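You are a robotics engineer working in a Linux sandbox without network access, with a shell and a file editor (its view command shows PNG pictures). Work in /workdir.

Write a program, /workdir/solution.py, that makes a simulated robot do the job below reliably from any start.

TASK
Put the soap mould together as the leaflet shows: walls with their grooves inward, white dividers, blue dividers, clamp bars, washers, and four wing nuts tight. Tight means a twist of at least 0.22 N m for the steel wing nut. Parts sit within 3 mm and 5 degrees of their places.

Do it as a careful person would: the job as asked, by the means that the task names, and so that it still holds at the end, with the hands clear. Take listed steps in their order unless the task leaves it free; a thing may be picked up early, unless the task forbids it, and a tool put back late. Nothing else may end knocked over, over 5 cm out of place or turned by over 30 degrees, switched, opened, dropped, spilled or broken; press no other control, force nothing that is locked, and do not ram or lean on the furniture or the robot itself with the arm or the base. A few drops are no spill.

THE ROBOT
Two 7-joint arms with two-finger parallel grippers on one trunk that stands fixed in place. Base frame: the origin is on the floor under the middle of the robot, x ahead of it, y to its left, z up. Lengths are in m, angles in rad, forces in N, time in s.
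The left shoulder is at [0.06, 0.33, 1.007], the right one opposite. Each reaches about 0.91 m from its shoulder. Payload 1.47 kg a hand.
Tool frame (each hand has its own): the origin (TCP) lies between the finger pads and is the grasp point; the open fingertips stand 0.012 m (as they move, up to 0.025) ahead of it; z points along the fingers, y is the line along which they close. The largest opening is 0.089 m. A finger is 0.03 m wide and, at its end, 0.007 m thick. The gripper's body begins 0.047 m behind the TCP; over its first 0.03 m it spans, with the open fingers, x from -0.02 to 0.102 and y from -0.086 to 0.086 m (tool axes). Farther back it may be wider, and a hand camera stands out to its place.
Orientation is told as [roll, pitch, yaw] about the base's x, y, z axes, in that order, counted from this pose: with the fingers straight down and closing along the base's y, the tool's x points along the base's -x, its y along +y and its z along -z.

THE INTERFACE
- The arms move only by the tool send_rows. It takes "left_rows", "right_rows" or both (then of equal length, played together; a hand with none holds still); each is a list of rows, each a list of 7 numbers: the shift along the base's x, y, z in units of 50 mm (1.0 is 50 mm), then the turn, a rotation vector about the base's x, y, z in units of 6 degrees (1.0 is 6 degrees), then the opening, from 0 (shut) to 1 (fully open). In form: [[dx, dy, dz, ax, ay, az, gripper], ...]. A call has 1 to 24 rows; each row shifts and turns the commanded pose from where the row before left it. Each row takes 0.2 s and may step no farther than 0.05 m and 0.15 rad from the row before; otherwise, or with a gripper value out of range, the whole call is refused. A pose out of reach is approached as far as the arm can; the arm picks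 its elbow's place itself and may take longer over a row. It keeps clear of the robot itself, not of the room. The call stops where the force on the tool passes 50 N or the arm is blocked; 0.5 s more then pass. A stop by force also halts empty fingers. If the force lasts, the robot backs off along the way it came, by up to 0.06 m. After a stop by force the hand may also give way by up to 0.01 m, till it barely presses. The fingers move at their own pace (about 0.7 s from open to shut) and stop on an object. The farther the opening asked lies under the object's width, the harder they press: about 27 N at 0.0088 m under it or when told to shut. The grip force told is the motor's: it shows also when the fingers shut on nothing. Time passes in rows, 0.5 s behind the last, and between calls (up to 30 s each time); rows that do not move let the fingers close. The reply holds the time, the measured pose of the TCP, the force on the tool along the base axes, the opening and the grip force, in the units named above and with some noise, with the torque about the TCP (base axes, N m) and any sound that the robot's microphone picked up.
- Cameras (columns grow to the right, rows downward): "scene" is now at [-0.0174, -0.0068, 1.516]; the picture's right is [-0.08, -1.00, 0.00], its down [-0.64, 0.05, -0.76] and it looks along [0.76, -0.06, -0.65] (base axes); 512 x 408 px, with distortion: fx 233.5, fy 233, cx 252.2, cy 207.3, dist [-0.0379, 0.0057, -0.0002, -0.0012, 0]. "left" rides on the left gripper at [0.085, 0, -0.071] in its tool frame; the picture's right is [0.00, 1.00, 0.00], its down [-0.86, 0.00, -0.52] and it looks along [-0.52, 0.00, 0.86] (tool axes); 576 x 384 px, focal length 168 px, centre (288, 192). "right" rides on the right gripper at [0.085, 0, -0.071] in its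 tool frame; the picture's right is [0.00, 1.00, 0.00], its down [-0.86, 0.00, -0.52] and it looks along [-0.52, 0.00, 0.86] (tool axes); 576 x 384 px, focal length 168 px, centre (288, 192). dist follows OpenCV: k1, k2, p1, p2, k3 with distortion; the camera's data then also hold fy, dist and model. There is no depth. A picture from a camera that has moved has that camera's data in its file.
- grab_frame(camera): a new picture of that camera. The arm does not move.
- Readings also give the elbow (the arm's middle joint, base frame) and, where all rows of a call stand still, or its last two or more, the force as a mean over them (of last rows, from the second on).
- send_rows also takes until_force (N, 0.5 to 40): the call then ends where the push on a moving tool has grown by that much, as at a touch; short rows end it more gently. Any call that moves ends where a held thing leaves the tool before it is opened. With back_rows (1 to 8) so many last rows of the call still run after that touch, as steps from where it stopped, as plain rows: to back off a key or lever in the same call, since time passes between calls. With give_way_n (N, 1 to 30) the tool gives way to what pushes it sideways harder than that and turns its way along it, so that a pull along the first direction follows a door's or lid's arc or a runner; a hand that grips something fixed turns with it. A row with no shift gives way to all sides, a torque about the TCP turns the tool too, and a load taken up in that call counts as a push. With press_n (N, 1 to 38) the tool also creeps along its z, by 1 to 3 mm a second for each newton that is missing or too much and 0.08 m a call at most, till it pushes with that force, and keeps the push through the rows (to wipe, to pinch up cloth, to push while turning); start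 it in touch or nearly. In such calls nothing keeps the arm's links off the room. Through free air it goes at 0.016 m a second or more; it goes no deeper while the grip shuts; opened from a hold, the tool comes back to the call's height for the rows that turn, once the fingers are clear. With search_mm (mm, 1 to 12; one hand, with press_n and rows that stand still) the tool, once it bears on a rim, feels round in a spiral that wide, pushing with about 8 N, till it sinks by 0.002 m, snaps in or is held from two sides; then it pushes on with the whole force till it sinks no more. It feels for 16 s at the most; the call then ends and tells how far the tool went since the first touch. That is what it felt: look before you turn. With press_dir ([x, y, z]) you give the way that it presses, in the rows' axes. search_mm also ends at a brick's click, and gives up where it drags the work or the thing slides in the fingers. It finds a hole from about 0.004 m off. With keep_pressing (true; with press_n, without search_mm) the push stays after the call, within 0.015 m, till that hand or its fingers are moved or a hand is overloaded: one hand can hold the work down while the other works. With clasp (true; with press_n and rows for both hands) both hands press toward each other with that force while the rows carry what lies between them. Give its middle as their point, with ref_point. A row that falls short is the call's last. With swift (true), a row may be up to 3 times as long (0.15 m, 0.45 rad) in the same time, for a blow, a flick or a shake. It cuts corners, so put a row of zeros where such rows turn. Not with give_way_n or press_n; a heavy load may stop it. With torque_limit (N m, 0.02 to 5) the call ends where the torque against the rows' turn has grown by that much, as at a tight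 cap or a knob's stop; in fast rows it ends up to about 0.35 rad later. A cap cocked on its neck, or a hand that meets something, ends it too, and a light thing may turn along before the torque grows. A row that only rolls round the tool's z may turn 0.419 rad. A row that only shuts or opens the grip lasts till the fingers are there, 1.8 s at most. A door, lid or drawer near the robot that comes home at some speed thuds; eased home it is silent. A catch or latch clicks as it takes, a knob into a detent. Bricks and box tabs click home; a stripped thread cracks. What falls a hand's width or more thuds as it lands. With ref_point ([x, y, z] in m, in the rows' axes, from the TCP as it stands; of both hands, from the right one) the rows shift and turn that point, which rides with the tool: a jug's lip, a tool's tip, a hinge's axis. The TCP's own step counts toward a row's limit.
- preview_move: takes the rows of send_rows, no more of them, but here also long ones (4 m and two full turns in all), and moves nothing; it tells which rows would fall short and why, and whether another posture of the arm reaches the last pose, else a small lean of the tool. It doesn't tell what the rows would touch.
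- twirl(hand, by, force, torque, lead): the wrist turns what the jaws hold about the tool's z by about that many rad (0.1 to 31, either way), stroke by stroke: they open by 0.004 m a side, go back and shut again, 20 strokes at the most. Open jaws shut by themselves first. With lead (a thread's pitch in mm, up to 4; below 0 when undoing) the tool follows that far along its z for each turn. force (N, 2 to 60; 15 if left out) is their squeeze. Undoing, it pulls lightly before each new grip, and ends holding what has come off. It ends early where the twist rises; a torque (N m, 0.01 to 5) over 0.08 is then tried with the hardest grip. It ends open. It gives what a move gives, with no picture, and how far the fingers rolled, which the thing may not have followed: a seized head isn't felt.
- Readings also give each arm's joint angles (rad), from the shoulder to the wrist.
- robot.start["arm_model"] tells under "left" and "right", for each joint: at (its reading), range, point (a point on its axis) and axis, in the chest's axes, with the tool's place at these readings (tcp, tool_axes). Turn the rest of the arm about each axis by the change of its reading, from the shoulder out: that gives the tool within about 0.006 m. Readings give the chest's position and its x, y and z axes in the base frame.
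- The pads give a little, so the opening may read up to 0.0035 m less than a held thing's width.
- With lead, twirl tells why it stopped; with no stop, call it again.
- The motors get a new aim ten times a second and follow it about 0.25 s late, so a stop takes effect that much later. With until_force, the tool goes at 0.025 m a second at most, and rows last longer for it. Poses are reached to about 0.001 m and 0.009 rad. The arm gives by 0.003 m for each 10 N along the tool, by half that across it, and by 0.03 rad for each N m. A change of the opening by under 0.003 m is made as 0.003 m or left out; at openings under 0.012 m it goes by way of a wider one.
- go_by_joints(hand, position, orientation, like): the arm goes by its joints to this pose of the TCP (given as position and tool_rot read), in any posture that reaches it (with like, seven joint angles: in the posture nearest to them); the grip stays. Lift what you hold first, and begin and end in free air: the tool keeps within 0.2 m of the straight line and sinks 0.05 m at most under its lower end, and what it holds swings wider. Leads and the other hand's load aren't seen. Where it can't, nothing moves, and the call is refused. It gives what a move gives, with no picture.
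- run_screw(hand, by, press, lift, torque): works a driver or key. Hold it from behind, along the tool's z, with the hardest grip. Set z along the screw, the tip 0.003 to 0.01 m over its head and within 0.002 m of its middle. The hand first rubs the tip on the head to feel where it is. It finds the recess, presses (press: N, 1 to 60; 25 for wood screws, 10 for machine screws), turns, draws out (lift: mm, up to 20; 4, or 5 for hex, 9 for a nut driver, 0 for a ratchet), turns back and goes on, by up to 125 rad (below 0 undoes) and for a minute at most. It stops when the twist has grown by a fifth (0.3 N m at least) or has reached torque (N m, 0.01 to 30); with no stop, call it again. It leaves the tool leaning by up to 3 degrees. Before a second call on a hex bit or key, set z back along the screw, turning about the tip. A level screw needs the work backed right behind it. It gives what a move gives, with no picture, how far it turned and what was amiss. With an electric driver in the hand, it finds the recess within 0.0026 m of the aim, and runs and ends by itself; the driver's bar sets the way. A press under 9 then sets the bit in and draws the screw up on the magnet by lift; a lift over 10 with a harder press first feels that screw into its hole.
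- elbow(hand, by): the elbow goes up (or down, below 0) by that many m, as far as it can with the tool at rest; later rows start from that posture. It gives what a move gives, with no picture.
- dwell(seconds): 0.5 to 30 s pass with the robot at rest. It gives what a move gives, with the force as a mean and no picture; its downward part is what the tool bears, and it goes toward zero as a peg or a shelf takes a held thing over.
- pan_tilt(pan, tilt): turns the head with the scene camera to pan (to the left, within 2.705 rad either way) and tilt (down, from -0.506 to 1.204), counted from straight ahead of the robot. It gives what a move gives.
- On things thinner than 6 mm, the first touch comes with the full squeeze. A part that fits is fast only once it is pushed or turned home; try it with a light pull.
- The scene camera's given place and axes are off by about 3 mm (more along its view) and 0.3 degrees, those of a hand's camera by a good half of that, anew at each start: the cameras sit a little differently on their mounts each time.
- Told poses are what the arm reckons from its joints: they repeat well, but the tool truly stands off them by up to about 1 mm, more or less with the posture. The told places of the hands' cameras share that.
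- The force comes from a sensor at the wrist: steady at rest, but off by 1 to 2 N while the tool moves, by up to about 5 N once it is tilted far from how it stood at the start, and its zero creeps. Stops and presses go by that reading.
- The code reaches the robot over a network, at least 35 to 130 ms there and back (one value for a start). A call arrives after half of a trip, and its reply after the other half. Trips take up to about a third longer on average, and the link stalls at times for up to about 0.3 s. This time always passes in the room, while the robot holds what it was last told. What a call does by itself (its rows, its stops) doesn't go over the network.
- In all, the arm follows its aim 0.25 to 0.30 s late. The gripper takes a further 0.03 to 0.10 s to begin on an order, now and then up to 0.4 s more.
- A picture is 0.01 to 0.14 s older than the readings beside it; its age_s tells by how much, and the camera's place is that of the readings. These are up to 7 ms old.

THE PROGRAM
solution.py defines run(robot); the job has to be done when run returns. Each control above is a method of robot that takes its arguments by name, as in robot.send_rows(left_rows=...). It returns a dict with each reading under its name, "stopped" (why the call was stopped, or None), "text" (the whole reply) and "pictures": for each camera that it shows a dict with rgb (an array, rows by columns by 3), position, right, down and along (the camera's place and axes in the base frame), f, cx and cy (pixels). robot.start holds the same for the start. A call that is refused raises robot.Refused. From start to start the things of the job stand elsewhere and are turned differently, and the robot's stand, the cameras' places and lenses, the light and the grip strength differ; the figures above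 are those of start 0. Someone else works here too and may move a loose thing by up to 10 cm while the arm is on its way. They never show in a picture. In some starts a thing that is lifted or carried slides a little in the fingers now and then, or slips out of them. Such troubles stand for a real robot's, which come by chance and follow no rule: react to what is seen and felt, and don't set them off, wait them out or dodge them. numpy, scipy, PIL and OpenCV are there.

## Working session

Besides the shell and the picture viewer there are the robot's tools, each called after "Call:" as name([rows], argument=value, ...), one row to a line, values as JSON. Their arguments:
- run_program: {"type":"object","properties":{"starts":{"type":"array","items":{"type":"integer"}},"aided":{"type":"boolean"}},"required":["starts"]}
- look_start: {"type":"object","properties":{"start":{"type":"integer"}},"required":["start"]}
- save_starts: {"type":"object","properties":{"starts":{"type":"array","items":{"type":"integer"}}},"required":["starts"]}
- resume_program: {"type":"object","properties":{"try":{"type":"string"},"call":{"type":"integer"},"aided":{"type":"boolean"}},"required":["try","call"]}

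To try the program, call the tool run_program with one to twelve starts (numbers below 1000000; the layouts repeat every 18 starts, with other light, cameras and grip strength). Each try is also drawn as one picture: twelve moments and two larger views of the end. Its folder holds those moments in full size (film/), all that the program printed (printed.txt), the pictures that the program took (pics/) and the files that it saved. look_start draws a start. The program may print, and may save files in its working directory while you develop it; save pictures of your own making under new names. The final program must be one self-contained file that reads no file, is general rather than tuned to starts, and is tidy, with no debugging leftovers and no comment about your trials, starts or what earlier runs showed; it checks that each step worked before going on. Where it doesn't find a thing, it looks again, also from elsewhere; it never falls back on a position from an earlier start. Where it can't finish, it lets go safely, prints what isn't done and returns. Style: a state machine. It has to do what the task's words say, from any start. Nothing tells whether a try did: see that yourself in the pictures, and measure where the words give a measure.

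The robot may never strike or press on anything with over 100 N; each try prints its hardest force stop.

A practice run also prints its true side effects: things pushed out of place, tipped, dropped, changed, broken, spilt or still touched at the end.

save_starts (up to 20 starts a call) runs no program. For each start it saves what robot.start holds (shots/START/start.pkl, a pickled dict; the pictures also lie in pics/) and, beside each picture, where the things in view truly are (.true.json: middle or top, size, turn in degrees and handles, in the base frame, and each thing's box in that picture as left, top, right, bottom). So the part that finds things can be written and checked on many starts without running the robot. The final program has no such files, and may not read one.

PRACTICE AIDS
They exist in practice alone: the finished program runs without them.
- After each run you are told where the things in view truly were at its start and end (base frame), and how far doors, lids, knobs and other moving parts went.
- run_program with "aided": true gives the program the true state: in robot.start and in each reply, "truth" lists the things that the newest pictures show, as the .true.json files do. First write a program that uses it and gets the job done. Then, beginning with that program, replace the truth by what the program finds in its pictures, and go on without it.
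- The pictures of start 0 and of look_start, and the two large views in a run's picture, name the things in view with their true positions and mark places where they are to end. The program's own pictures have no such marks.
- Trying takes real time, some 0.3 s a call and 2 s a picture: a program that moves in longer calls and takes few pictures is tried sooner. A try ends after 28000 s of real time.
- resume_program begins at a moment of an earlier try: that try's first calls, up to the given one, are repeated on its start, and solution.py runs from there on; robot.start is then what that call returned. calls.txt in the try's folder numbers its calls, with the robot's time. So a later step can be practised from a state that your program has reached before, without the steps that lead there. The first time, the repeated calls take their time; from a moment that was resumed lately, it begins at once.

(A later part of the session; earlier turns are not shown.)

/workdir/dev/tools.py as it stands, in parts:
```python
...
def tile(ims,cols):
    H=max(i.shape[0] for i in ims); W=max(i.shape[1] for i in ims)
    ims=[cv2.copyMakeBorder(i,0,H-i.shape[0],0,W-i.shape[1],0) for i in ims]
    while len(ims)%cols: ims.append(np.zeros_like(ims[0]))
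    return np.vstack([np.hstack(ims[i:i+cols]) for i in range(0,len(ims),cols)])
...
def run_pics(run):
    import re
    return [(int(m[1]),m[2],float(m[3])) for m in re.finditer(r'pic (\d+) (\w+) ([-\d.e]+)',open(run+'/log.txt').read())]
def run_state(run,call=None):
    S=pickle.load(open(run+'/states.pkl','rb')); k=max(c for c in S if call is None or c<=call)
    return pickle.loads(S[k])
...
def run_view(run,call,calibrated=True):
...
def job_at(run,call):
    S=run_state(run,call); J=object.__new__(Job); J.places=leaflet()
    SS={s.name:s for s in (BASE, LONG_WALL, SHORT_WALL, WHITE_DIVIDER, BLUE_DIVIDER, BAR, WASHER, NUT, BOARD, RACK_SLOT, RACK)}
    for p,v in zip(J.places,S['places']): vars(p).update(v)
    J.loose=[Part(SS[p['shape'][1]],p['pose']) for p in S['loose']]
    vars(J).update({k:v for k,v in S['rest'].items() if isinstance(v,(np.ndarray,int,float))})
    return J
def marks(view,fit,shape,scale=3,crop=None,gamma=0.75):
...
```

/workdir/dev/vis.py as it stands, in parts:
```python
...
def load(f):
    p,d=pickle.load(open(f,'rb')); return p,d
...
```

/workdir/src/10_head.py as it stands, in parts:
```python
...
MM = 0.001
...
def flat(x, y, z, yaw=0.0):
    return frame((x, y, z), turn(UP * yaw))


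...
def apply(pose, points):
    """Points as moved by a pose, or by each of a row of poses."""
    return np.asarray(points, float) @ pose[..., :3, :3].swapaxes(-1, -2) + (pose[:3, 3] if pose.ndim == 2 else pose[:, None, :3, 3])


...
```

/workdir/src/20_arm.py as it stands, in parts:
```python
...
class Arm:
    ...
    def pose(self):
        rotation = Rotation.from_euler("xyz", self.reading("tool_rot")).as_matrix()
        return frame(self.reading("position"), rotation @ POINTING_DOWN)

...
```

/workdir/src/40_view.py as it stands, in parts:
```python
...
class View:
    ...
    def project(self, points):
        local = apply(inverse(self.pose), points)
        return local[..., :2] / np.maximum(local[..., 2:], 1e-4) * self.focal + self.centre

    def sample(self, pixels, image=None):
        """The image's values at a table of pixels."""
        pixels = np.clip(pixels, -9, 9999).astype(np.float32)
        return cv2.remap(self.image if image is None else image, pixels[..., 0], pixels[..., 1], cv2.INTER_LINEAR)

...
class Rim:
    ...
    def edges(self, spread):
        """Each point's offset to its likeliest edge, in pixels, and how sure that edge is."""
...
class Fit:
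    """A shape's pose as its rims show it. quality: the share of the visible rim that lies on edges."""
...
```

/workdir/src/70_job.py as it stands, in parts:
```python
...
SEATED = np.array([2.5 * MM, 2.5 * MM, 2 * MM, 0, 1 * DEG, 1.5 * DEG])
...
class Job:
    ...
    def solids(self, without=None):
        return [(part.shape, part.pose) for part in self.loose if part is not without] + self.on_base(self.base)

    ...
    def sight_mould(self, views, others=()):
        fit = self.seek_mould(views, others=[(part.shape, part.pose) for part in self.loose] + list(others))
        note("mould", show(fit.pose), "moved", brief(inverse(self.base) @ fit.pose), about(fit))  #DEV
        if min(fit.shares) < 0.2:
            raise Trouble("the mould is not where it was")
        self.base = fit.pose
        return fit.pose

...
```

View /tmp/a.png

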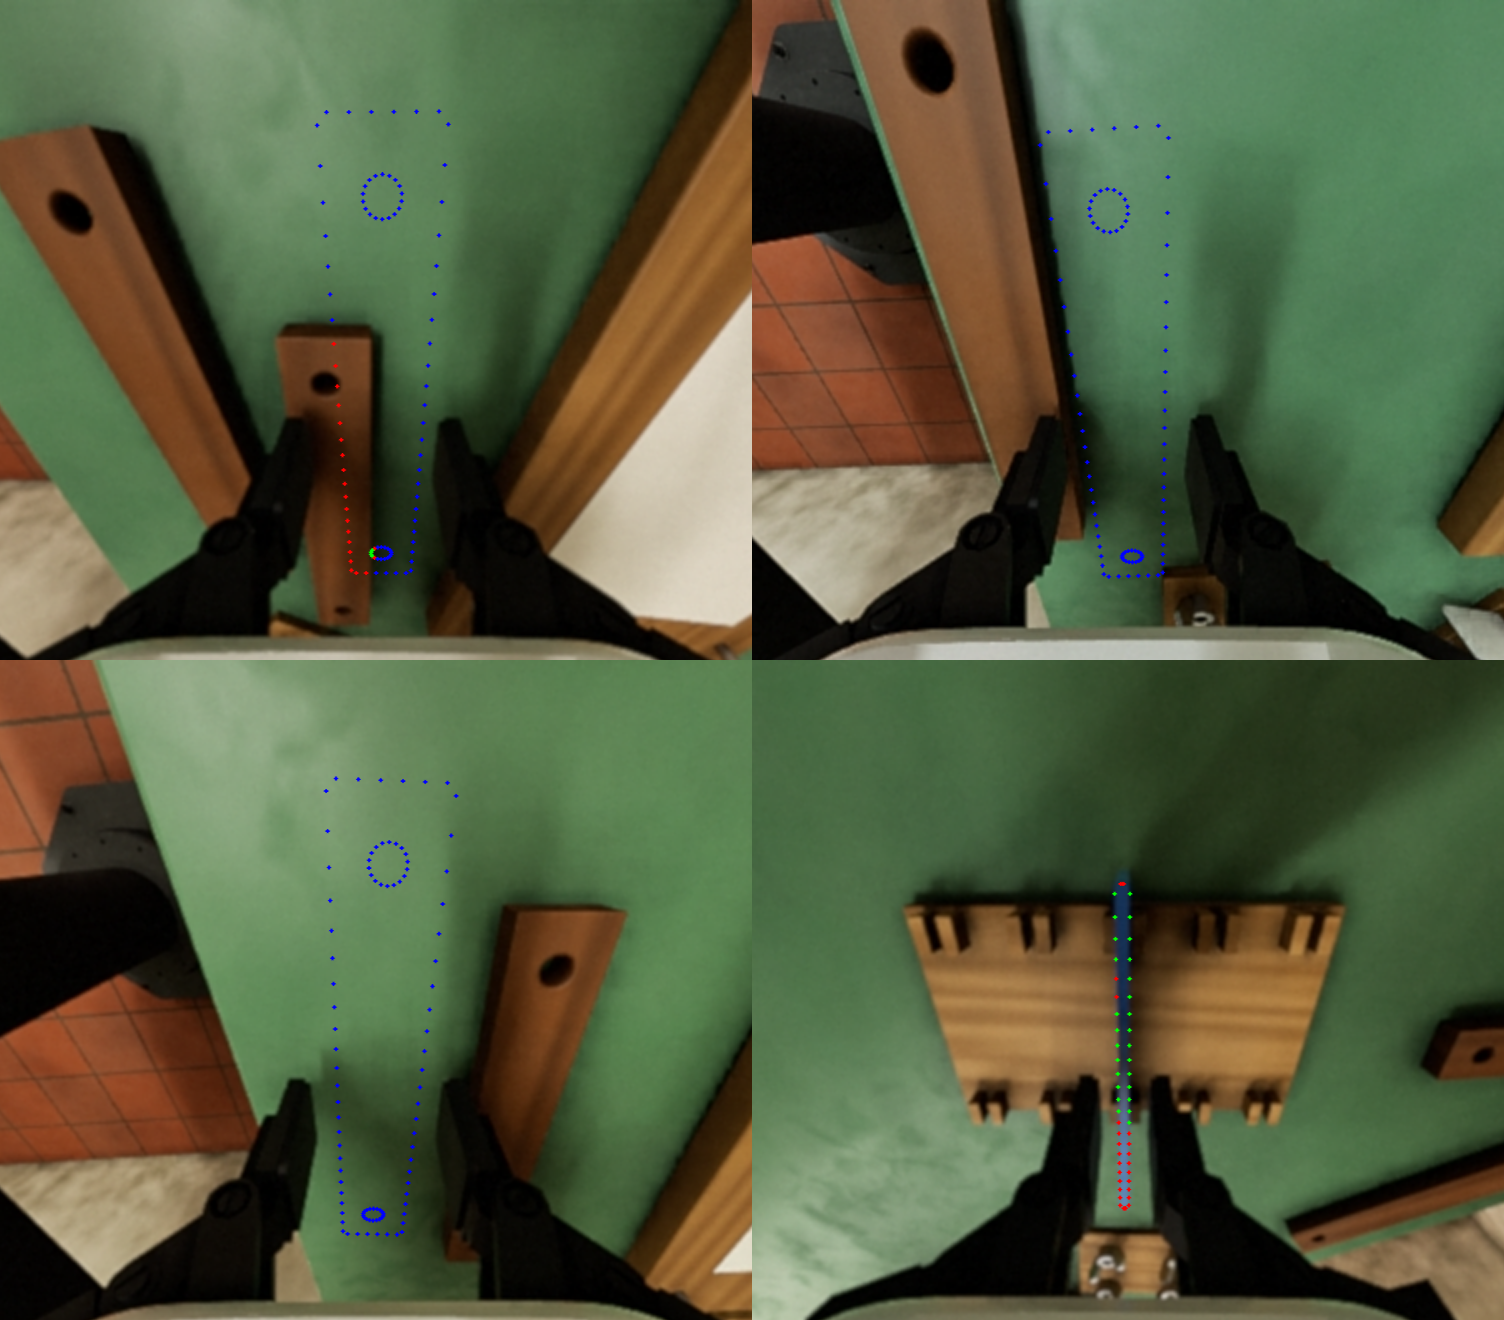

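```bash
cd /workdir && python - <<'E'
import glob,re,collections,numpy as np
R=collections.defaultdict(list)
for f in sorted(glob.glob('runs/03[01]_*/log.txt')):
    name=None;k=0
    for l in open(f):
        m=re.search(r'\] pick (\w+ ?\w*) \(',l)
        if m: name=m[1];k=0
        m=re.search(r'\[(\d+) .*seen .* m=([\d.]+)',l)
        if m and name: k+=1; R[name,'seen%d'%k].append((float(m[2]),f[5:16],m[1]))
        m=re.search(r'\[(\d+) .*seated \w+ (?:left |right )?([a-z ]+) <.* m=([\d.]+)',l)
        if m: R[m[2],'seated'].append((float(m[3]),f[5:16],m[1]))
for k in sorted(R):
    v=sorted(R[k]); print(k,len(v),'med',np.median([x[0] for x in v]),[f'{a}@{b[1:3]}_{b[-2:]}:{c}' for a,b,c in v[:6]])
E
W=220 ./lg 031_start73 2000 | sed -n '/404 831s. TROUBLE/,/pick clamp/p' | grep -v found | head -40;  W=220 ./lg 031_start77 2000 | sed -n '/pick short/,/pick white/p' | grep -v found | head -50
```

```text
('blue divider', 'seated') 27 med 0.77 ['0.51@31_74:338', '0.66@31_73:347', '0.66@31_75:304', '0.67@30_69:475', '0.67@31_73:366', '0.68@30_70:454']
('blue divider', 'seen1') 32 med 0.92 ['0.49@30_68:585', '0.68@30_68:694', '0.68@30_68:732', '0.69@31_74:340', '0.7@31_73:368', '0.7@31_73:402']
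('blue divider', 'seen2') 32 med 0.92 ['0.28@30_68:587', '0.28@31_73:370', '0.31@31_73:404', '0.55@31_73:351', '0.67@31_74:342', '0.69@30_69:498']
('blue divider', 'seen3') 1 med 0.7 ['0.7@30_68:598']
('blue divider', 'seen4') 1 med 0.68 ['0.68@30_68:647']
('clamp bar', 'seated') 18 med 0.85 ['0.78@30_69:550', '0.78@31_73:500', '0.8@30_70:491', '0.82@31_73:476', '0.82@31_77:405', '0.83@31_75:342']
('clamp bar', 'seen1') 46 med 0.95 ['0.82@30_70:475', '0.83@30_69:65', '0.84@31_74:359', '0.87@31_74:63', '0.89@31_73:119', '0.89@31_74:381']
('clamp bar', 'seen2') 46 med 0.8 ['0.0@30_70:69', '0.0@31_74:65', '0.0@31_75:71', '0.04@31_73:51', '0.65@30_69:81', '0.65@31_74:95']
('clamp bar', 'seen3') 24 med 0.9 ['0.79@30_70:108', '0.83@31_73:130', '0.84@30_67:78', '0.84@30_70:144', '0.84@31_76:78', '0.85@31_75:110']
('long wall', 'seated') 24 med 0.92 ['0.87@30_69:240', '0.87@30_72:116', '0.87@30_72:135', '0.88@30_71:110', '0.91@30_69:126', '0.91@30_71:227']
('long wall', 'seen1') 37 med 0.94 ['0.48@30_69:184', '0.81@31_77:95', '0.82@30_70:190', '0.82@30_70:209', '0.83@31_77:114', '0.86@30_72:99']
('long wall', 'seen2') 37 med 0.91 ['0.43@30_69:186', '0.73@30_67:169', '0.77@30_71:170', '0.8@31_77:116', '0.81@30_70:211', '0.81@30_72:120']
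('long wall', 'seen3') 9 med 0.85 ['0.57@30_69:197', '0.58@30_68:155', '0.84@30_69:62', '0.85@30_67:181', '0.85@30_70:64', '0.9@31_76:64']
('short wall', 'seated') 26 med 0.94 ['0.3@31_77:187', '0.45@31_77:160', '0.85@30_72:155', '0.87@30_68:284', '0.87@30_71:250', '0.87@31_74:245']
('short wall', 'seen1') 31 med 0.91 ['0.68@30_71:306', '0.81@30_71:252', '0.81@30_72:137', '0.81@31_77:139', '0.81@31_77:256', '0.86@30_71:232']
('short wall', 'seen2') 31 med 0.83 ['0.61@30_71:308', '0.76@31_78:171', '0.78@30_71:348', '0.79@31_77:239', '0.8@30_67:253', '0.81@30_69:267']
('short wall', 'seen3') 2 med 0.885 ['0.81@31_77:208', '0.96@30_71:319']
('washer', 'seated') 24 med 0.82 ['0.65@31_78:372', '0.68@31_77:460', '0.69@31_74:458', '0.69@31_76:370', '0.76@31_74:440', '0.76@31_76:352']
('washer', 'seen1') 27 med 0.97 ['0.95@31_77:407', '0.97@30_68:809', '0.97@30_69:553', '0.97@30_70:511', '0.97@31_73:505', '0.97@31_73:523']
('washer', 'seen2') 27 med 0.97 ['0.89@31_77:409', '0.95@30_70:513', '0.97@30_68:811', '0.97@30_69:555', '0.97@31_73:507', '0.97@31_73:525']
('white divider', 'seated') 22 med 0.825 ['0.73@30_70:300', '0.75@31_76:203', '0.76@31_74:282', '0.79@30_67:346', '0.79@30_68:414', '0.79@31_75:248']
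('white divider', 'seen1') 35 med 0.91 ['0.24@30_68:358', '0.64@30_72:249', '0.67@30_72:314', '0.69@30_72:463', '0.7@30_70:355', '0.71@30_68:473']
('white divider', 'seen2') 35 med 0.79 ['0.26@30_72:251', '0.27@30_68:360', '0.56@30_68:475', '0.56@30_72:465', '0.59@30_70:357', '0.62@31_73:292']
('white divider', 'seen3') 7 med 0.7 ['0.16@30_72:327', '0.17@30_72:477', '0.23@30_72:263', '0.7@30_69:406', '0.83@30_70:368', '0.85@30_68:486']
('wing nut', 'seen1') 24 med 0.98 ['0.98@31_73:580', '0.98@31_73:666', '0.98@31_73:770', '0.98@31_73:871', '0.98@31_74:479', '0.98@31_74:587']
('wing nut', 'seen2') 24 med 0.98 ['0.98@31_73:582', '0.98@31_73:668', '0.98@31_73:772', '0.98@31_73:873', '0.98@31_74:481', '0.98@31_74:589']
[404 831s] TROUBLE the blue divider is not where it was
[430 862s] survey (527.3,-3.6,740.0 -90.48) m=0.86 n=2089
[430 862s] mould (527.3,-3.6,740.0 -90.48) moved <0.0,0.0,0.0 r 0.0,0.0,0.00>  m=0.86 n=2095
[430 862s] mould (528.0,-5.1,740.0 -90.43) moved <1.5,0.7,0.0 r 0.0,0.0,0.05>  m=0.82 n=2294
[430 862s]    tries [0.47, 0.5, 0.5, 0.52, 0.49, 0.5]
[430 862s]    ways [0.52, 0.51, 0.52, 0.51]
[440 903s]    tries [0.59, 0.59, 0.59, 0.59, 0.58, 0.58]
[440 903s]    ways [0.59, 0.58, 0.59, 0.58]
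[440 903s] fallen blue divider 0.59 (741.8,-372.0,775.3 144.73) [0.01, 0.02, 1.0]
[440 903s] rescue (741.6,-372.4,747.8 144.73) [0.01, 0.02, 1.0] grip <-0.0,0.0,54.0 r 0.0,180.0,0.00> 9 0.004 0.024
[443 922s]   reached <0.1,-1.3,2.5 r 0.1,0.1,0.11>
[445 925s]   gripped 0.004 <0.2,-1.2,2.2 r 0.1,0.1,0.11> [-0.2, 0.1, -0.2]
[448 932s] mould (527.8,-4.7,740.0 -90.41) moved <0.3,0.2,0.0 r 0.0,0.0,0.04>  m=0.86 n=607
[449 933s]   hover <-0.8,0.0,75.6 r 0.1,-0.1,-0.16> [-0.4, 0.5, -0.1]
[451 939s]   down None <-1.4,0.3,0.2 r 0.1,0.2,-0.05> [-0.5, -0.7, 3.8]
[458 946s] mould (529.0,-4.7,740.0 -90.18) moved <-0.0,1.1,0.0 r 0.0,0.0,0.23>  m=0.73 n=1251
[458 946s]   seated right blue divider <-0.5,-0.6,0.3 r -0.0,-0.1,-0.35>  m=0.76 n=85
[458 946s] pick clamp bar (499.2,-469.4,740.0 90.02) right grip <0.0,0.0,28.0 r 0.0,180.0,0.00> to (529.4,113.3,804.6 179.82) 4.0 0.045
[137 284s] pick short wall (737.8,261.0,740.0 172.02) left grip <0.0,0.0,37.0 r 0.0,180.0,0.00> to (531.4,-119.4,759.6 0.62) 4.8 0.025
[139 288s]   seen <-0.9,0.9,0.0 r 0.0,0.0,0.10>  m=0.81 n=74
[141 290s]   seen <-0.6,-0.3,0.0 r 0.0,0.0,0.01>  m=0.86 n=74
[143 294s]   gripped 0.0119 <-0.1,0.5,-0.1 r 0.2,0.1,0.13> [-0.1, -0.1, 0.2]
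[147 303s] mould (529.3,-19.1,740.0 -89.35) moved <-0.3,-1.0,0.0 r 0.0,0.0,0.03>  m=0.91 n=271
[148 304s]   hover <0.2,0.6,65.9 r -0.1,0.1,0.02> [0.1, 0.0, -0.4]
[149 307s]   down touch@11 <-0.8,-0.2,42.1 r -0.1,-0.1,0.02> [-1.5, 0.2, -0.3]
[151 308s]   hover <2.6,0.8,46.8 r -0.1,-0.1,0.14> [-0.3, -0.1, -0.3]
[152 312s]   down touch@13 <2.8,0.2,19.3 r -0.1,-0.3,0.02> [-0.5, -0.1, 0.6]
[160 323s] mould (530.2,-19.5,740.0 -89.37) moved <0.4,0.9,0.0 r 0.0,0.0,-0.03>  m=0.84 n=620
[160 323s]   seated right short wall <-0.0,0.8,0.1 r -0.0,-0.1,0.59>  m=0.45 n=116
[160 323s] TROUBLE the right short wall does not sit right
[183 353s] untwist right [0.641, -0.314, -0.88, 2.229, -0.265, 1.133, -0.101] [-0.311, -0.192, -0.007, 2.238, -0.003, 1.1, -0.319] <0.4,-0.6,0.2 r -0.1,-0.0,-0.06>
[187 358s] survey (529.6,-18.7,740.0 -89.29) m=0.82 n=1188
[187 358s] mould (530.5,-19.3,740.0 -89.35) moved <0.6,0.9,0.0 r 0.0,0.0,-0.06>  m=0.79 n=1126
[187 358s] mould (529.6,-18.7,740.0 -89.28) moved <-0.7,-0.9,0.0 r 0.0,0.0,0.07>  m=0.81 n=1196
[187 358s]   seated right short wall <-0.5,0.5,-0.1 r 0.0,0.1,0.26>  m=0.30 n=464
[187 358s]    tries [0.46, 0.45, 0.34, 0.24, 0.21, 0.29, 0.2, 0.21, 0.21, 0.04, -0.02, 0.04, -0.12, -0.07, -0.09, -0.06, -0.03, -0.04, 0.48, 0.19, 0.44]
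[187 358s]    ways [0.46, 0.44, 0.46, 0.42]
[197 396s]    tries [0.58, 0.58, 0.58, 0.52, 0.51, 0.52]
[197 396s]    ways [0.58, 0.53, 0.58, 0.52]
[197 396s] fallen short wall 0.58 (535.8,-117.3,804.8 0.84) [-0.31, 0.0, 0.95]
[197 396s] rescue (542.7,-117.4,783.4 0.84) [-0.31, 0.0, 0.95] grip <10.0,0.0,44.0 r 180.0,-0.0,0.00> 26 0.012 0.032
[200 416s]   reached <0.6,-0.2,1.7 r -0.1,-0.0,-0.05>
[202 418s]   gripped 0.0119 <0.2,0.0,2.1 r -0.2,-0.2,-0.06> [0.3, -0.6, 0.4]
[205 429s]   set down None <0.4,-0.0,-0.8 r 0.0,0.2,0.21> [-0.1, 0.0, 4.2]
[208 432s]   seen <-1.5,0.5,0.0 r 0.0,0.0,0.08>  m=0.81 n=74
[210 435s] untwist left [0.794, -0.379, -1.009, 2.222, -0.347, 1.155, -0.037] [-0.307, -0.194, -0.01, 2.241, -0.005, 1.094, -0.314] <0.2,0.6,0.0 r 0.2,0.1,-0.00>
[231 459s] untwist right [0.358, -0.241, -0.634, 2.234, -0.162, 1.11, -0.188] [-0.318, -0.194, -0.003, 2.239, -0.002, 1.094, -0.321] <0.3,0.3,-0.1 r -0.1,0.1,0.01>
[235 464s] survey (530.7,-19.1,740.0 -89.38) m=0.89 n=1081
[235 464s] mould (530.7,-19.1,740.0 -89.37) moved <-0.0,0.0,0.0 r 0.0,0.0,0.01>  m=0.87 n=1137
[235 464s] mould (529.6,-18.6,740.0 -89.33) moved <-0.5,-1.0,0.0 r 0.0,0.0,0.04>  m=0.90 n=1213
[235 464s] pick short wall (559.2,-650.0,740.0 0.10) right grip <0.0,0.0,37.0 r 180.0,-0.0,0.00> to (531.3,-118.9,759.6 0.65) 2.0 0.025
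[237 499s]   seen <-1.1,0.5,0.0 r 0.0,0.0,-0.03>  m=0.89 n=74
[239 501s]   seen <0.8,0.3,0.0 r 0.0,0.0,0.23>  m=0.79 n=74
[241 505s]   gripped 0.0119 <-0.4,0.4,-0.1 r 0.1,-0.1,-0.20> [0.3, -0.2, 0.5]
[244 512s] mould (529.6,-18.4,740.0 -89.31) moved <-0.5,-0.5,0.0 r 0.0,0.0,0.04>  m=0.94 n=265
[245 514s]   hover <-1.1,-0.3,64.9 r 0.0,0.0,-0.10> [0.2, -0.3, 0.1]
[246 519s]   down None <-0.5,-0.1,0.5 r 0.0,0.0,-0.10> [-1.0, -1.1, 4.6]
[253 526s] mould (529.5,-18.4,740.0 -89.35) moved <-0.1,-0.1,0.0 r 0.0,0.0,-0.04>  m=0.95 n=621
[253 526s]   seated right short wall <-1.2,0.8,0.5 r -0.0,-0.2,-0.02>  m=0.87 n=117
[254 530s] pick short wall (665.7,320.5,740.0 165.39) left grip <0.0,0.0,37.0 r 0.0,180.0,0.00> to (528.3,81.6,759.6 -179.35) 1.5 0.025
[256 532s]   seen <-1.0,0.0,0.0 r 0.0,0.0,-0.03>  m=0.81 n=74
[258 534s]   seen <-0.1,0.1,0.0 r 0.0,0.0,-0.08>  m=0.82 n=74
[260 538s]   gripped 0.0119 <-0.9,0.1,0.1 r 0.2,0.0,0.09> [0.0, 0.4, 0.1]
[263 544s] mould (530.1,-18.8,740.0 -89.32) moved <0.5,0.6,0.0 r 0.0,0.0,0.03>  m=0.78 n=296
[264 545s]   hover <-0.2,0.2,65.3 r 0.1,-0.1,-0.17> [-0.1, 0.5, -0.5]
[265 550s]   down None <-0.9,0.1,0.1 r 0.1,-0.0,-0.17> [-0.9, 0.6, 3.3]
[272 557s] mould (530.2,-19.3,740.0 -89.35) moved <0.5,0.1,0.0 r 0.0,0.0,-0.03>  m=0.80 n=820
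[272 557s]   seated left short wall <0.1,0.2,0.6 r 0.0,-0.1,0.05>  m=0.94 n=148
```

```bash
cd /workdir && python - <<'E'
import glob,re,collections,numpy as np
R=collections.defaultdict(list)
for f in sorted(glob.glob('runs/01[89]_*/log.txt')+glob.glob('runs/02[06]_*/log.txt')+glob.glob('runs/03[01]_*/log.txt')):
    name=None;seq=[]
    for l in open(f):
        m=re.search(r'\] pick (\w+ ?\w*) \(',l)
        if m: name=m[1];seq=[]
        m=re.search(r'\[(\d+) .*  down .*<([-\d.]+),([-\d.]+),([-\d.]+) ',l)
        if m: seq.append((m[1],float(m[2]),float(m[3]),float(m[4])))
        m=re.search(r'\[(\d+) .*seated .* m=([\d.]+)',l)
        if (m or 'TROUBLE' in l) and seq and name!='wing nut':
            R[name].append((f[5:16],seq,m and m[2])); seq=[]
for k,v in R.items():
    odd=[x for x in v if len(x[1])>1 or x[1][0][3]>2.5]
    print(k,len(v),'odd',len(odd))
    for x in odd: print('    ',x)
E
```

```text
long wall 69 odd 7
     ('020_start57', [('102', -0.6, -0.5, 4.9)], '0.94')
     ('020_start63', [('196', -0.1, -0.3, 70.3)], None)
     ('030_start68', [('211', -0.7, 0.5, 80.1), ('214', 3.3, 0.3, 83.8), ('218', -1.9, 0.1, 4.8)], '0.92')
     ('030_start70', [('218', -0.7, -0.2, 77.9), ('221', 2.8, 0.7, 79.4), ('225', -1.6, -0.1, 0.2)], '0.92')
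     ('030_start71', [('220', 0.2, 0.2, 5.0)], '0.91')
     ('031_start73', [('240', 0.5, 0.6, 7.1)], '0.92')
     ('031_start77', [('123', -0.3, 0.8, 77.4), ('126', 3.0, 0.4, 79.0), ('130', -2.7, -0.3, 0.1)], '0.92')
short wall 67 odd 8
     ('019_start51', [('156', 0.9, -0.4, 3.0)], '0.82')
     ('020_start60', [('210', 0.3, -1.2, 3.3)], '0.90')
     ('020_start64', [('212', -0.8, -0.8, 42.9), ('215', 2.8, 0.0, 40.5), ('218', -2.4, 0.4, 4.6)], '0.94')
     ('030_start67', [('296', 0.1, -1.1, 40.9), ('299', 1.1, -0.5, 42.3), ('302', -0.2, 0.2, 0.4)], '0.94')
     ('030_start68', [('276', -0.2, -0.7, 3.8)], '0.87')
     ('030_start70', [('263', 0.2, 0.5, 44.3), ('266', 1.1, -0.6, 35.3), ('269', -1.0, 0.8, 28.0), ('272', -0.8, 1.3, 21.2)], '0.98')
     ('031_start74', [('256', -0.1, -0.2, 6.8)], '0.96')
     ('031_start77', [('149', -0.8, -0.2, 42.1), ('152', 2.8, 0.2, 19.3)], '0.45')
white divider 60 odd 1
     ('019_start51', [('194', -0.5, 1.1, 5.6)], '0.74')
blue divider 81 odd 7
     ('018_start45', [('260', 0.9, 0.7, 11.1)], '0.71')
     ('019_start51', [('249', -1.2, -0.5, 6.1)], '0.95')
     ('020_start57', [('267', -0.6, -0.3, 62.9), ('270', 2.3, -0.3, 59.8), ('273', -2.3, 0.3, 53.2), ('276', 1.1, 1.7, 52.7), ('279', -1.0, -1.0, 52.5), ('282', -1.2, 0.9, 52.4), ('285', 1.5, -1.4, 53.1), ('288', 3.1, -0.3, 53.3), ('291', -3.3, -0.1, 51.9)], None)
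     ('020_start60', [('286', -0.1, 0.5, 5.8)], '0.67')
     ('020_start65', [('278', -1.3, -0.9, 5.0)], '0.95')
     ('020_start65', [('296', -0.4, -1.2, 14.5)], '0.84')
     ('031_start73', [('337', -0.7, -0.9, 26.9), ('340', 0.7, -0.8, 0.3)], '0.66')
clamp bar 51 odd 10
     ('018_start44', [('291', 0.8, -0.2, 32.3), ('294', 1.6, 0.8, 33.4), ('297', -1.0, -0.2, 0.8)], '0.92')
     ('018_start47', [('293', -0.4, 0.8, 5.0)], '0.89')
     ('019_start49', [('404', 0.3, 0.8, 4.9)], '0.90')
     ('019_start51', [('287', 0.5, 0.2, 3.9)], '0.83')
     ('019_start53', [('291', 0.3, 0.5, 4.1)], '0.82')
     ('030_start68', [('781', -0.1, -0.0, 4.8)], '0.86')
     ('031_start73', [('469', -0.7, -0.1, 4.0)], '0.82')
     ('031_start73', [('487', -0.8, -0.0, 33.7), ('490', 2.3, -0.1, 36.0), ('493', -1.5, 0.1, 2.0)], '0.78')
     ('031_start74', [('369', 0.6, 0.5, 31.2), ('372', 0.9, 0.2, 0.1)], '0.84')
     ('031_start77', [('395', 0.5, -0.0, 31.6), ('398', 0.6, 0.0, 0.3)], '0.82')
washer 88 odd 12
     ('018_start45', [('502', 0.8, 0.0, 19.8), ('505', 1.9, -1.1, 1.0)], '0.93')
     ('018_start47', [('330', 1.5, -0.6, 19.5), ('333', 1.9, 0.9, 19.2), ('336', -1.6, 0.7, 1.2)], '0.89')
     ('018_start47', [('372', 0.5, 0.7, 19.8), ('375', 1.7, -0.5, 19.6), ('378', -1.2, 0.2, 0.9)], '0.68')
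     ('019_start48', [('434', 1.0, 0.5, 19.9), ('437', 1.9, -1.1, 0.7)], '0.82')
     ('019_start49', [('495', -0.2, -0.5, 18.6), ('498', 2.9, 0.6, 19.9), ('501', -1.7, -0.7, 0.8)], '0.88')
     ('019_start51', [('342', 0.0, 0.1, 19.1), ('345', 1.8, -0.1, 1.0)], '0.75')
     ('019_start53', [('348', 1.1, 0.7, 19.7), ('351', 1.5, 0.1, 19.5), ('354', -1.1, -1.0, 0.8)], '0.81')
     ('020_start56', [('424', 1.5, 0.3, 20.2), ('427', 1.5, -0.1, 20.2), ('430', -1.8, 0.7, 1.1)], '0.77')
     ('020_start56', [('466', -0.6, 0.2, 18.8), ('469', 2.7, -0.5, 19.6), ('472', -1.3, 0.3, 0.8)], '0.92')
     ('020_start61', [('317', -0.1, -0.2, 19.6), ('320', 1.8, -0.1, 19.5), ('323', -0.9, 0.1, 19.5), ('326', 0.5, 2.1, 0.6)], '0.81')
     ('020_start61', [('362', 1.2, -0.3, 19.8), ('365', 0.7, -0.2, 19.8), ('368', -1.4, 0.0, 19.7), ('371', 1.8, 1.7, 0.7)], '0.77')
     ('031_start74', [('408', 0.5, 0.9, 19.5), ('411', 2.0, 0.5, 19.6), ('414', -2.5, -0.1, 0.5)], '0.95')
```

```bash
cd /workdir && cat > /tmp/c2.py <<'E'
exec(open('dev/tools.py').read())
ims=[]
for run,c in (('runs/031_start77',160),('runs/031_start74',338)):
    S=run_state(run,c-1); J=job_at(run,c-1); place=J.places[S['rest']['place'][1]]
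    V=[run_view(run,n) for n,_,_ in run_pics(run) if c-4<n<=c]
    J.sight_mould(V,[(place.shape,J.base@J.target)])
    f=Fit(V,place.shape,J.base@J.target,J.solids(),SEATED); print(f.shares,f.merit)
    for v,r in zip(V,list(f.rims)):
        f.rims=[r]; x,y=np.int32(v.project(f.pose[:3,3][None])[0])
        ims.append(marks(v,f,place.shape,scale=4,crop=(x-95,max(0,y-95),x+95,max(0,y-95)+170),gamma=0.8))
cv2.imwrite('/tmp/a.png',tile(ims,2))
E
python /tmp/c2.py
```

```text
mould (530.2,-19.5,740.0 yaw -89.37 tilt 0.00) moved <0.4,0.9,0.0 r 0.0,0.0,-0.03>  m=0.84 n=620
[np.float64(0.2857142857142857), np.float64(0.6111111111111112)] 0.44841269841269843
mould (528.5,-25.6,740.0 yaw -89.82 tilt 0.00) moved <-0.1,0.0,0.0 r 0.0,0.0,-0.08>  m=0.83 n=1200
[np.float64(0.23076923076923078), np.float64(0.7938144329896907)] 0.5122918318794607
```

View /tmp/a.png

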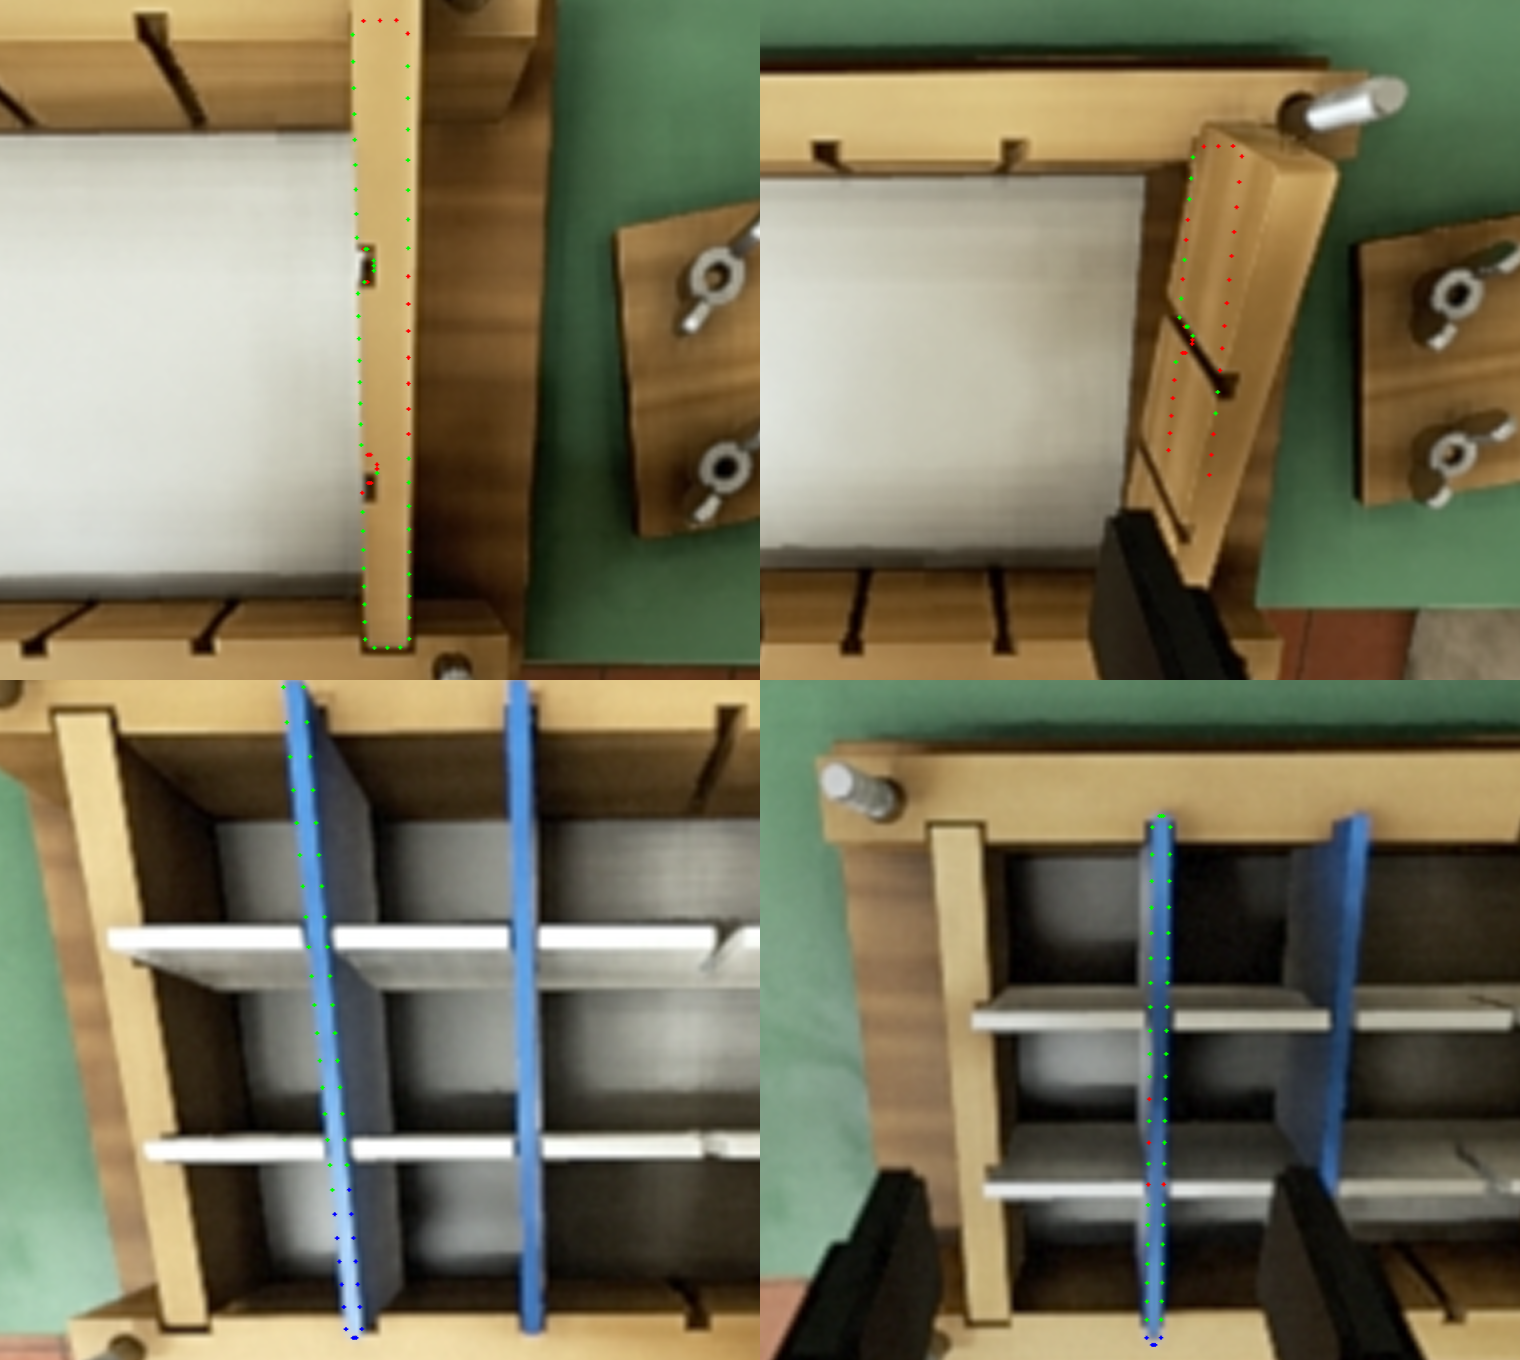

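```bash
cd /workdir && cat > /tmp/c3.py <<'E'
exec(open('dev/tools.py').read())
def note(*a): pass
import multiprocessing as mp, collections
def one(run):
    out=[]
    S=pickle.load(open(run+'/states.pkl','rb')); P=run_pics(run)
    for c,b in S.items():
        s=pickle.loads(b)
        if s['state']!='check': continue
        J=job_at(run,c); place=J.places[s['rest']['place'][1]]
        if place.shape.small: continue
        V=[run_view(run,n) for n,_,_ in P if n>c and n<c+8][:2]
        if len(V)<2: continue
        J.sight_mould(V,[(place.shape,J.base@J.target)])
        f=Fit(V,place.shape,J.base@J.target,J.solids(),SEATED)
        per=[]; cols=[]
        for v,r in zip(V,f.rims):
            o,su=r.edges(0.6); side=np.abs(place.shape.outward[r.index,0])<=0.7
            on=(np.abs(o)<0.9)&(su>0.25)
            per.append((round(float((on&(r.hue>0.3))[side].mean()),2),round(float(on[side].mean()),2),int(side.sum())))
            own=v.sample(v.project(apply(f.pose,place.shape.points[r.index]-2*MM*place.shape.outward[r.index]))[None])[0]
            cols.append(np.minimum(own/v.white,255/v.white.max())+4)
        out.append((place.shape.name,run[5:],c,np.round(f.shares,2).tolist(),per,np.vstack(cols)))
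    return out
cv2.setNumThreads(1)
runs=sorted(glob.glob('runs/01[89]_*')+glob.glob('runs/020_*')+glob.glob('runs/03[01]_*'))
with mp.Pool(2) as p: R=[x for r in p.map(one,runs) for x in r]
pickle.dump(R,open('/tmp/c3.pkl','wb'))
for name in sorted({r[0] for r in R}):
    Q=[r for r in R if r[0]==name]; print(name,len(Q))
    for r in sorted(Q,key=lambda r:min(p[0] for p in r[4]))[:6]: print('   ',*r[1:5])
    C=np.vstack([r[5] for r in Q])
    print('  b/r',np.percentile(C[:,2]/C[:,0],[0.5,1,3,10,50,90,97,99,99.5]),'b/g',np.percentile(C[:,2]/C[:,1],[0.5,1,3,10,50,90,97,99,99.5]))
E
OMP_NUM_THREADS=1 timeout 560 python /tmp/c3.py
```

```text
blue divider 80
    031_start78 256 [0.69, 0.79] [(0.62, 1.0, 48), (0.98, 0.98, 48)]
    020_start61 245 [0.46, 0.8] [(0.67, 1.0, 48), (0.96, 0.96, 48)]
    019_start52 254 [0.54, 0.8] [(0.71, 1.0, 48), (0.92, 0.92, 48)]
    019_start53 238 [0.46, 0.8] [(0.71, 1.0, 48), (0.92, 0.96, 48)]
    031_start76 255 [0.69, 0.84] [(0.71, 1.0, 48), (0.98, 0.98, 48)]
    031_start74 334 [0.23, 0.79] [(0.73, 1.0, 48), (0.88, 0.92, 48)]
  b/r [1.32 1.38 1.51 1.81 3.05 3.64 3.85 4.01 4.09] b/g [1.17 1.21 1.3  1.44 1.79 1.91 1.95 1.99 2.  ]
clamp bar 51
    020_start60 365 [0.79, 0.74] [(0.8, 0.8, 54), (0.66, 0.66, 32)]
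    018_start45 412 [0.78, 0.8] [(0.89, 0.89, 47), (0.72, 0.72, 50)]
    018_start45 430 [0.79, 0.82] [(0.9, 0.9, 52), (0.72, 0.72, 32)]
    020_start54 334 [0.92, 0.8] [(0.86, 0.86, 50), (0.72, 0.72, 32)]
    031_start73 496 [0.78, 0.77] [(0.72, 0.72, 50), (0.88, 0.88, 32)]
    030_start70 487 [0.79, 0.81] [(0.9, 0.92, 48), (0.74, 0.74, 50)]
  b/r [0.19 0.2  0.22 0.28 0.46 0.59 0.64 0.67 0.69] b/g [0.34 0.36 0.4  0.48 0.69 0.81 0.85 0.87 0.89]
long wall 64
    020_start64 196 [0.91, 0.8] [(0.69, 0.69, 88), (0.97, 0.97, 61)]
    020_start65 168 [0.94, 0.87] [(0.98, 0.98, 84), (0.77, 0.77, 84)]
    030_start71 106 [0.9, 0.85] [(0.94, 0.94, 81), (0.78, 0.78, 87)]
    019_start52 122 [0.85, 0.87] [(0.96, 0.96, 81), (0.79, 0.79, 87)]
    018_start45 142 [0.94, 0.86] [(0.8, 0.8, 84), (0.97, 0.97, 60)]
    031_start78 143 [0.94, 0.87] [(0.8, 0.8, 86), (0.98, 0.98, 60)]
  b/r [0.33 0.35 0.38 0.43 0.55 0.66 0.7  0.72 0.75] b/g [0.47 0.5  0.54 0.58 0.68 0.76 0.78 0.8  0.81]
short wall 65
    031_start77 155 [0.29, 0.61] [(0.8, 0.8, 56), (0.3, 0.3, 33)]
    019_start52 160 [0.96, 0.81] [(0.98, 0.98, 56), (0.56, 0.56, 34)]
    019_start48 228 [0.96, 0.87] [(1.0, 1.0, 56), (0.69, 0.69, 35)]
    019_start50 145 [0.96, 0.87] [(1.0, 1.0, 56), (0.69, 0.69, 35)]
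    030_start72 150 [0.86, 0.84] [(0.95, 0.95, 56), (0.69, 0.69, 35)]
    031_start73 262 [0.96, 0.87] [(1.0, 1.0, 56), (0.69, 0.69, 35)]
  b/r [0.33 0.34 0.36 0.41 0.55 0.67 0.7  0.74 0.77] b/g [0.48 0.49 0.51 0.57 0.69 0.76 0.78 0.79 0.8 ]
white divider 59
    020_start60 271 [0.88, 0.82] [(0.76, 0.76, 68), (0.88, 0.88, 68)]
    030_start69 449 [0.8, 0.87] [(0.79, 0.79, 68), (0.98, 0.98, 58)]
    031_start73 302 [0.73, 0.86] [(0.93, 0.93, 68), (0.81, 0.81, 68)]
    020_start64 261 [0.55, 0.9] [(0.99, 0.99, 68), (0.82, 0.82, 68)]
    030_start67 342 [0.67, 0.9] [(0.99, 0.99, 68), (0.82, 0.82, 68)]
    030_start70 296 [0.57, 0.89] [(0.97, 0.97, 68), (0.82, 0.82, 68)]
  b/r [0.89 0.9  0.93 0.96 1.02 1.13 1.18 1.22 1.23] b/g [0.94 0.95 0.96 0.98 1.01 1.1  1.14 1.16 1.17]
```

```bash
cd /workdir && cat /tmp/h.py | head -30; cat > /tmp/c4.py <<'E'
# sightings before a pick and seated checks, over all logged runs
exec(open('dev/tools.py').read())
def note(*a): pass
import multiprocessing as mp, collections
def one(run):
    out=[]
    S=pickle.load(open(run+'/states.pkl','rb')); P=run_pics(run); K=sorted(S)
    for c in K:
        s=pickle.loads(S[c])
        if s['state']=='check':
            J=job_at(run,c); place=J.places[s['rest']['place'][1]]
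            V=[run_view(run,n) for n,_,_ in P if n>c and n<c+8][:2]
            if len(V)<2: continue
            J.sight_mould(V,[(place.shape,J.base@J.target)])
            f=Fit(V,place.shape,J.base@J.target,J.solids(),SEATED*(1 if not place.shape.small else (0.4,0.4,1,0,0,0)))
            out.append(('seat '+place.shape.name,round(float(f.merit),2),run[6:8]+'_'+run[-2:],c,np.round(f.shares,2).tolist(),f.pose))
        if s['state']=='pick':
            J=job_at(run,c); part=J.loose[s['rest']['part'][1]]; pose=part.pose
            if part.shape.small: continue
            for n in [n for n,_,_ in P if n>c and n<c+10][:2]:
                v=run_view(run,n); fits=[]
                for y in (0,3,-3,6,-6):
                    fits.append(Fit([v],part.shape,pose@flat(0,y*MM,0),J.solids(without=part)))
                    if fits[-1].merit>0.8: break
                f=max(fits,key=lambda f:f.merit); pose=f.pose
                out.append(('see '+part.shape.name,round(float(f.merit),2),run[6:8]+'_'+run[-2:],n,np.round(f.shares,2).tolist(),f.pose))
    return out
cv2.setNumThreads(1)
runs=sorted(glob.glob('runs/01[89]_*')+glob.glob('runs/020_*')+glob.glob('runs/03[1-9]_*'))
with mp.Pool(2) as p: R=[x for r in p.map(one,runs) for x in r]
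pickle.dump(R,open('/tmp/c4_%s.pkl'%sys.argv[1],'wb'))
old={(r[0],r[2],r[3]):r for r in pickle.load(open('/tmp/c4_%s.pkl'%sys.argv[2],'rb'))} if len(sys.argv)>2 else {}
for name in sorted({r[0] for r in R}):
    Q=sorted((r for r in R if r[0]==name),key=lambda r:r[1]); print(name,len(Q),np.percentile([r[1] for r in Q],[10,50]),*[f'{r[1]}@{r[2]}:{r[3]}{r[4]}' for r in Q[:7]])
    if old:
        D=sorted(((np.linalg.norm(r[5][:3,3]-old[r[0],r[2],r[3]][5][:3,3])*1000,r[2],r[3],r[1],old[r[0],r[2],r[3]][1]) for r in Q),reverse=True)
        print('     moved',*[f'{d[0]:.1f}@{d[1]}:{d[2]}({d[4]}>{d[3]})' for d in D[:4]])
E
time OMP_NUM_THREADS=1 timeout 560 python /tmp/c4.py a
```

```text
exec(open('/workdir/dev/tools.py').read())
import collections
CASES=pickle.load(open('/tmp/CASES.pkl','rb'))
def mk(p):
    n,side,w,f,C=p; d=json.load(open(f[:-3]+'json')); d['rgb']=cv2.imread(f)[...,::-1]; return View(d,w,side,C)
seat blue divider 71 [0.67 0.77] 0.51@31_74:334[0.23, 0.79] 0.58@20_62:291[0.23, 0.94] 0.63@19_53:238[0.46, 0.8] 0.63@20_61:245[0.46, 0.8] 0.66@31_73:343[0.38, 0.93] 0.66@31_75:300[0.46, 0.87] 0.67@18_47:256[0.46, 0.88]
seat clamp bar 45 [0.79 0.87] 0.75@18_47:314[0.73, 0.77] 0.75@20_64:374[0.71, 0.78] 0.76@20_60:365[0.79, 0.74] 0.78@31_73:496[0.78, 0.77] 0.79@18_45:412[0.78, 0.8] 0.79@20_62:349[0.73, 0.86] 0.8@19_51:308[0.73, 0.87]
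seat long wall 52 [0.89 0.93] 0.85@20_64:196[0.91, 0.8] 0.86@19_52:122[0.85, 0.87] 0.86@19_52:141[0.8, 0.92] 0.88@19_51:121[0.84, 0.92] 0.88@20_65:187[0.83, 0.92] 0.89@18_45:123[0.88, 0.9] 0.9@18_45:142[0.94, 0.86]
seat short wall 53 [0.88 0.94] 0.45@31_77:155[0.29, 0.61] 0.82@19_51:159[0.68, 0.96] 0.87@20_57:143[0.86, 0.89] 0.87@31_74:240[0.86, 0.88] 0.87@31_77:249[0.86, 0.88] 0.88@20_55:153[0.86, 0.9] 0.89@19_50:164[0.81, 0.97]
seat washer 88 [0.69 0.82] 0.65@19_49:480[0.65] 0.65@31_78:368[0.65] 0.67@20_56:451[0.67] 0.68@18_47:381[0.68] 0.68@20_64:429[0.68] 0.68@31_77:456[0.68] 0.69@19_52:365[0.69]
seat white divider 49 [0.76 0.84] 0.72@20_64:261[0.55, 0.9] 0.73@18_45:199[0.57, 0.89] 0.73@19_49:283[0.57, 0.9] 0.74@19_51:197[0.59, 0.89] 0.75@31_76:199[0.59, 0.91] 0.76@19_52:198[0.61, 0.91] 0.76@20_62:235[0.61, 0.91]
seat wing nut 12 [0.71 0.75] 0.69@18_45:710[0.69] 0.71@18_44:686[0.71] 0.71@18_47:602[0.71] 0.72@18_44:593[0.72] 0.74@18_47:710[0.74] 0.75@18_45:602[0.75] 0.75@18_47:495[0.75]
see blue divider 168 [0.7  0.92] 0.0@18_45:273[0.0, 0.0] 0.0@20_54:241[0.0, 0.0] 0.0@20_56:271[0.0, 0.0] 0.0@20_56:318[0.0, 0.0] 0.0@20_57:349[0.0, 0.0] 0.0@20_63:343[0.0, 0.0] 0.28@31_73:370[0.0, 0.55]
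see clamp bar 228 [0.73 0.89] 0.0@18_46:67[0.0, 0.0] 0.0@19_49:366[0.0, 0.0] 0.0@31_74:65[0.0, 0.0] 0.0@31_75:71[0.0, 0.0] 0.01@19_48:55[0.0, 0.02] 0.01@20_64:81[0.0, 0.02] 0.04@31_73:51[0.0, 0.08]
see long wall 142 [0.84 0.93] 0.68@19_52:111[0.46, 0.91] 0.7@19_52:54[0.54, 0.87] 0.72@19_52:130[0.58, 0.86] 0.74@20_64:166[0.62, 0.86] 0.77@20_64:54[0.62, 0.93] 0.8@20_64:185[0.64, 0.95] 0.8@31_77:116[0.68, 0.92]
see short wall 108 [0.81 0.91] 0.68@19_52:169[0.47, 0.88] 0.69@19_49:234[0.53, 0.86] 0.76@31_78:171[0.58, 0.95] 0.77@19_53:133[0.63, 0.91] 0.77@20_64:230[0.63, 0.91] 0.79@31_77:239[0.63, 0.95] 0.81@18_47:169[0.63, 0.98]
see white divider 124 [0.74 0.85] 0.0@18_45:209[0.0, 0.0] 0.6@18_44:190[0.24, 0.96] 0.62@31_73:292[0.6, 0.64] 0.66@20_55:181[0.6, 0.72] 0.67@20_61:179[0.36, 0.99] 0.7@20_58:219[0.6, 0.8] 0.71@20_55:259[0.48, 0.94]
real	1m24.005s
user	2m1.143s
sys	0m2.826s
```

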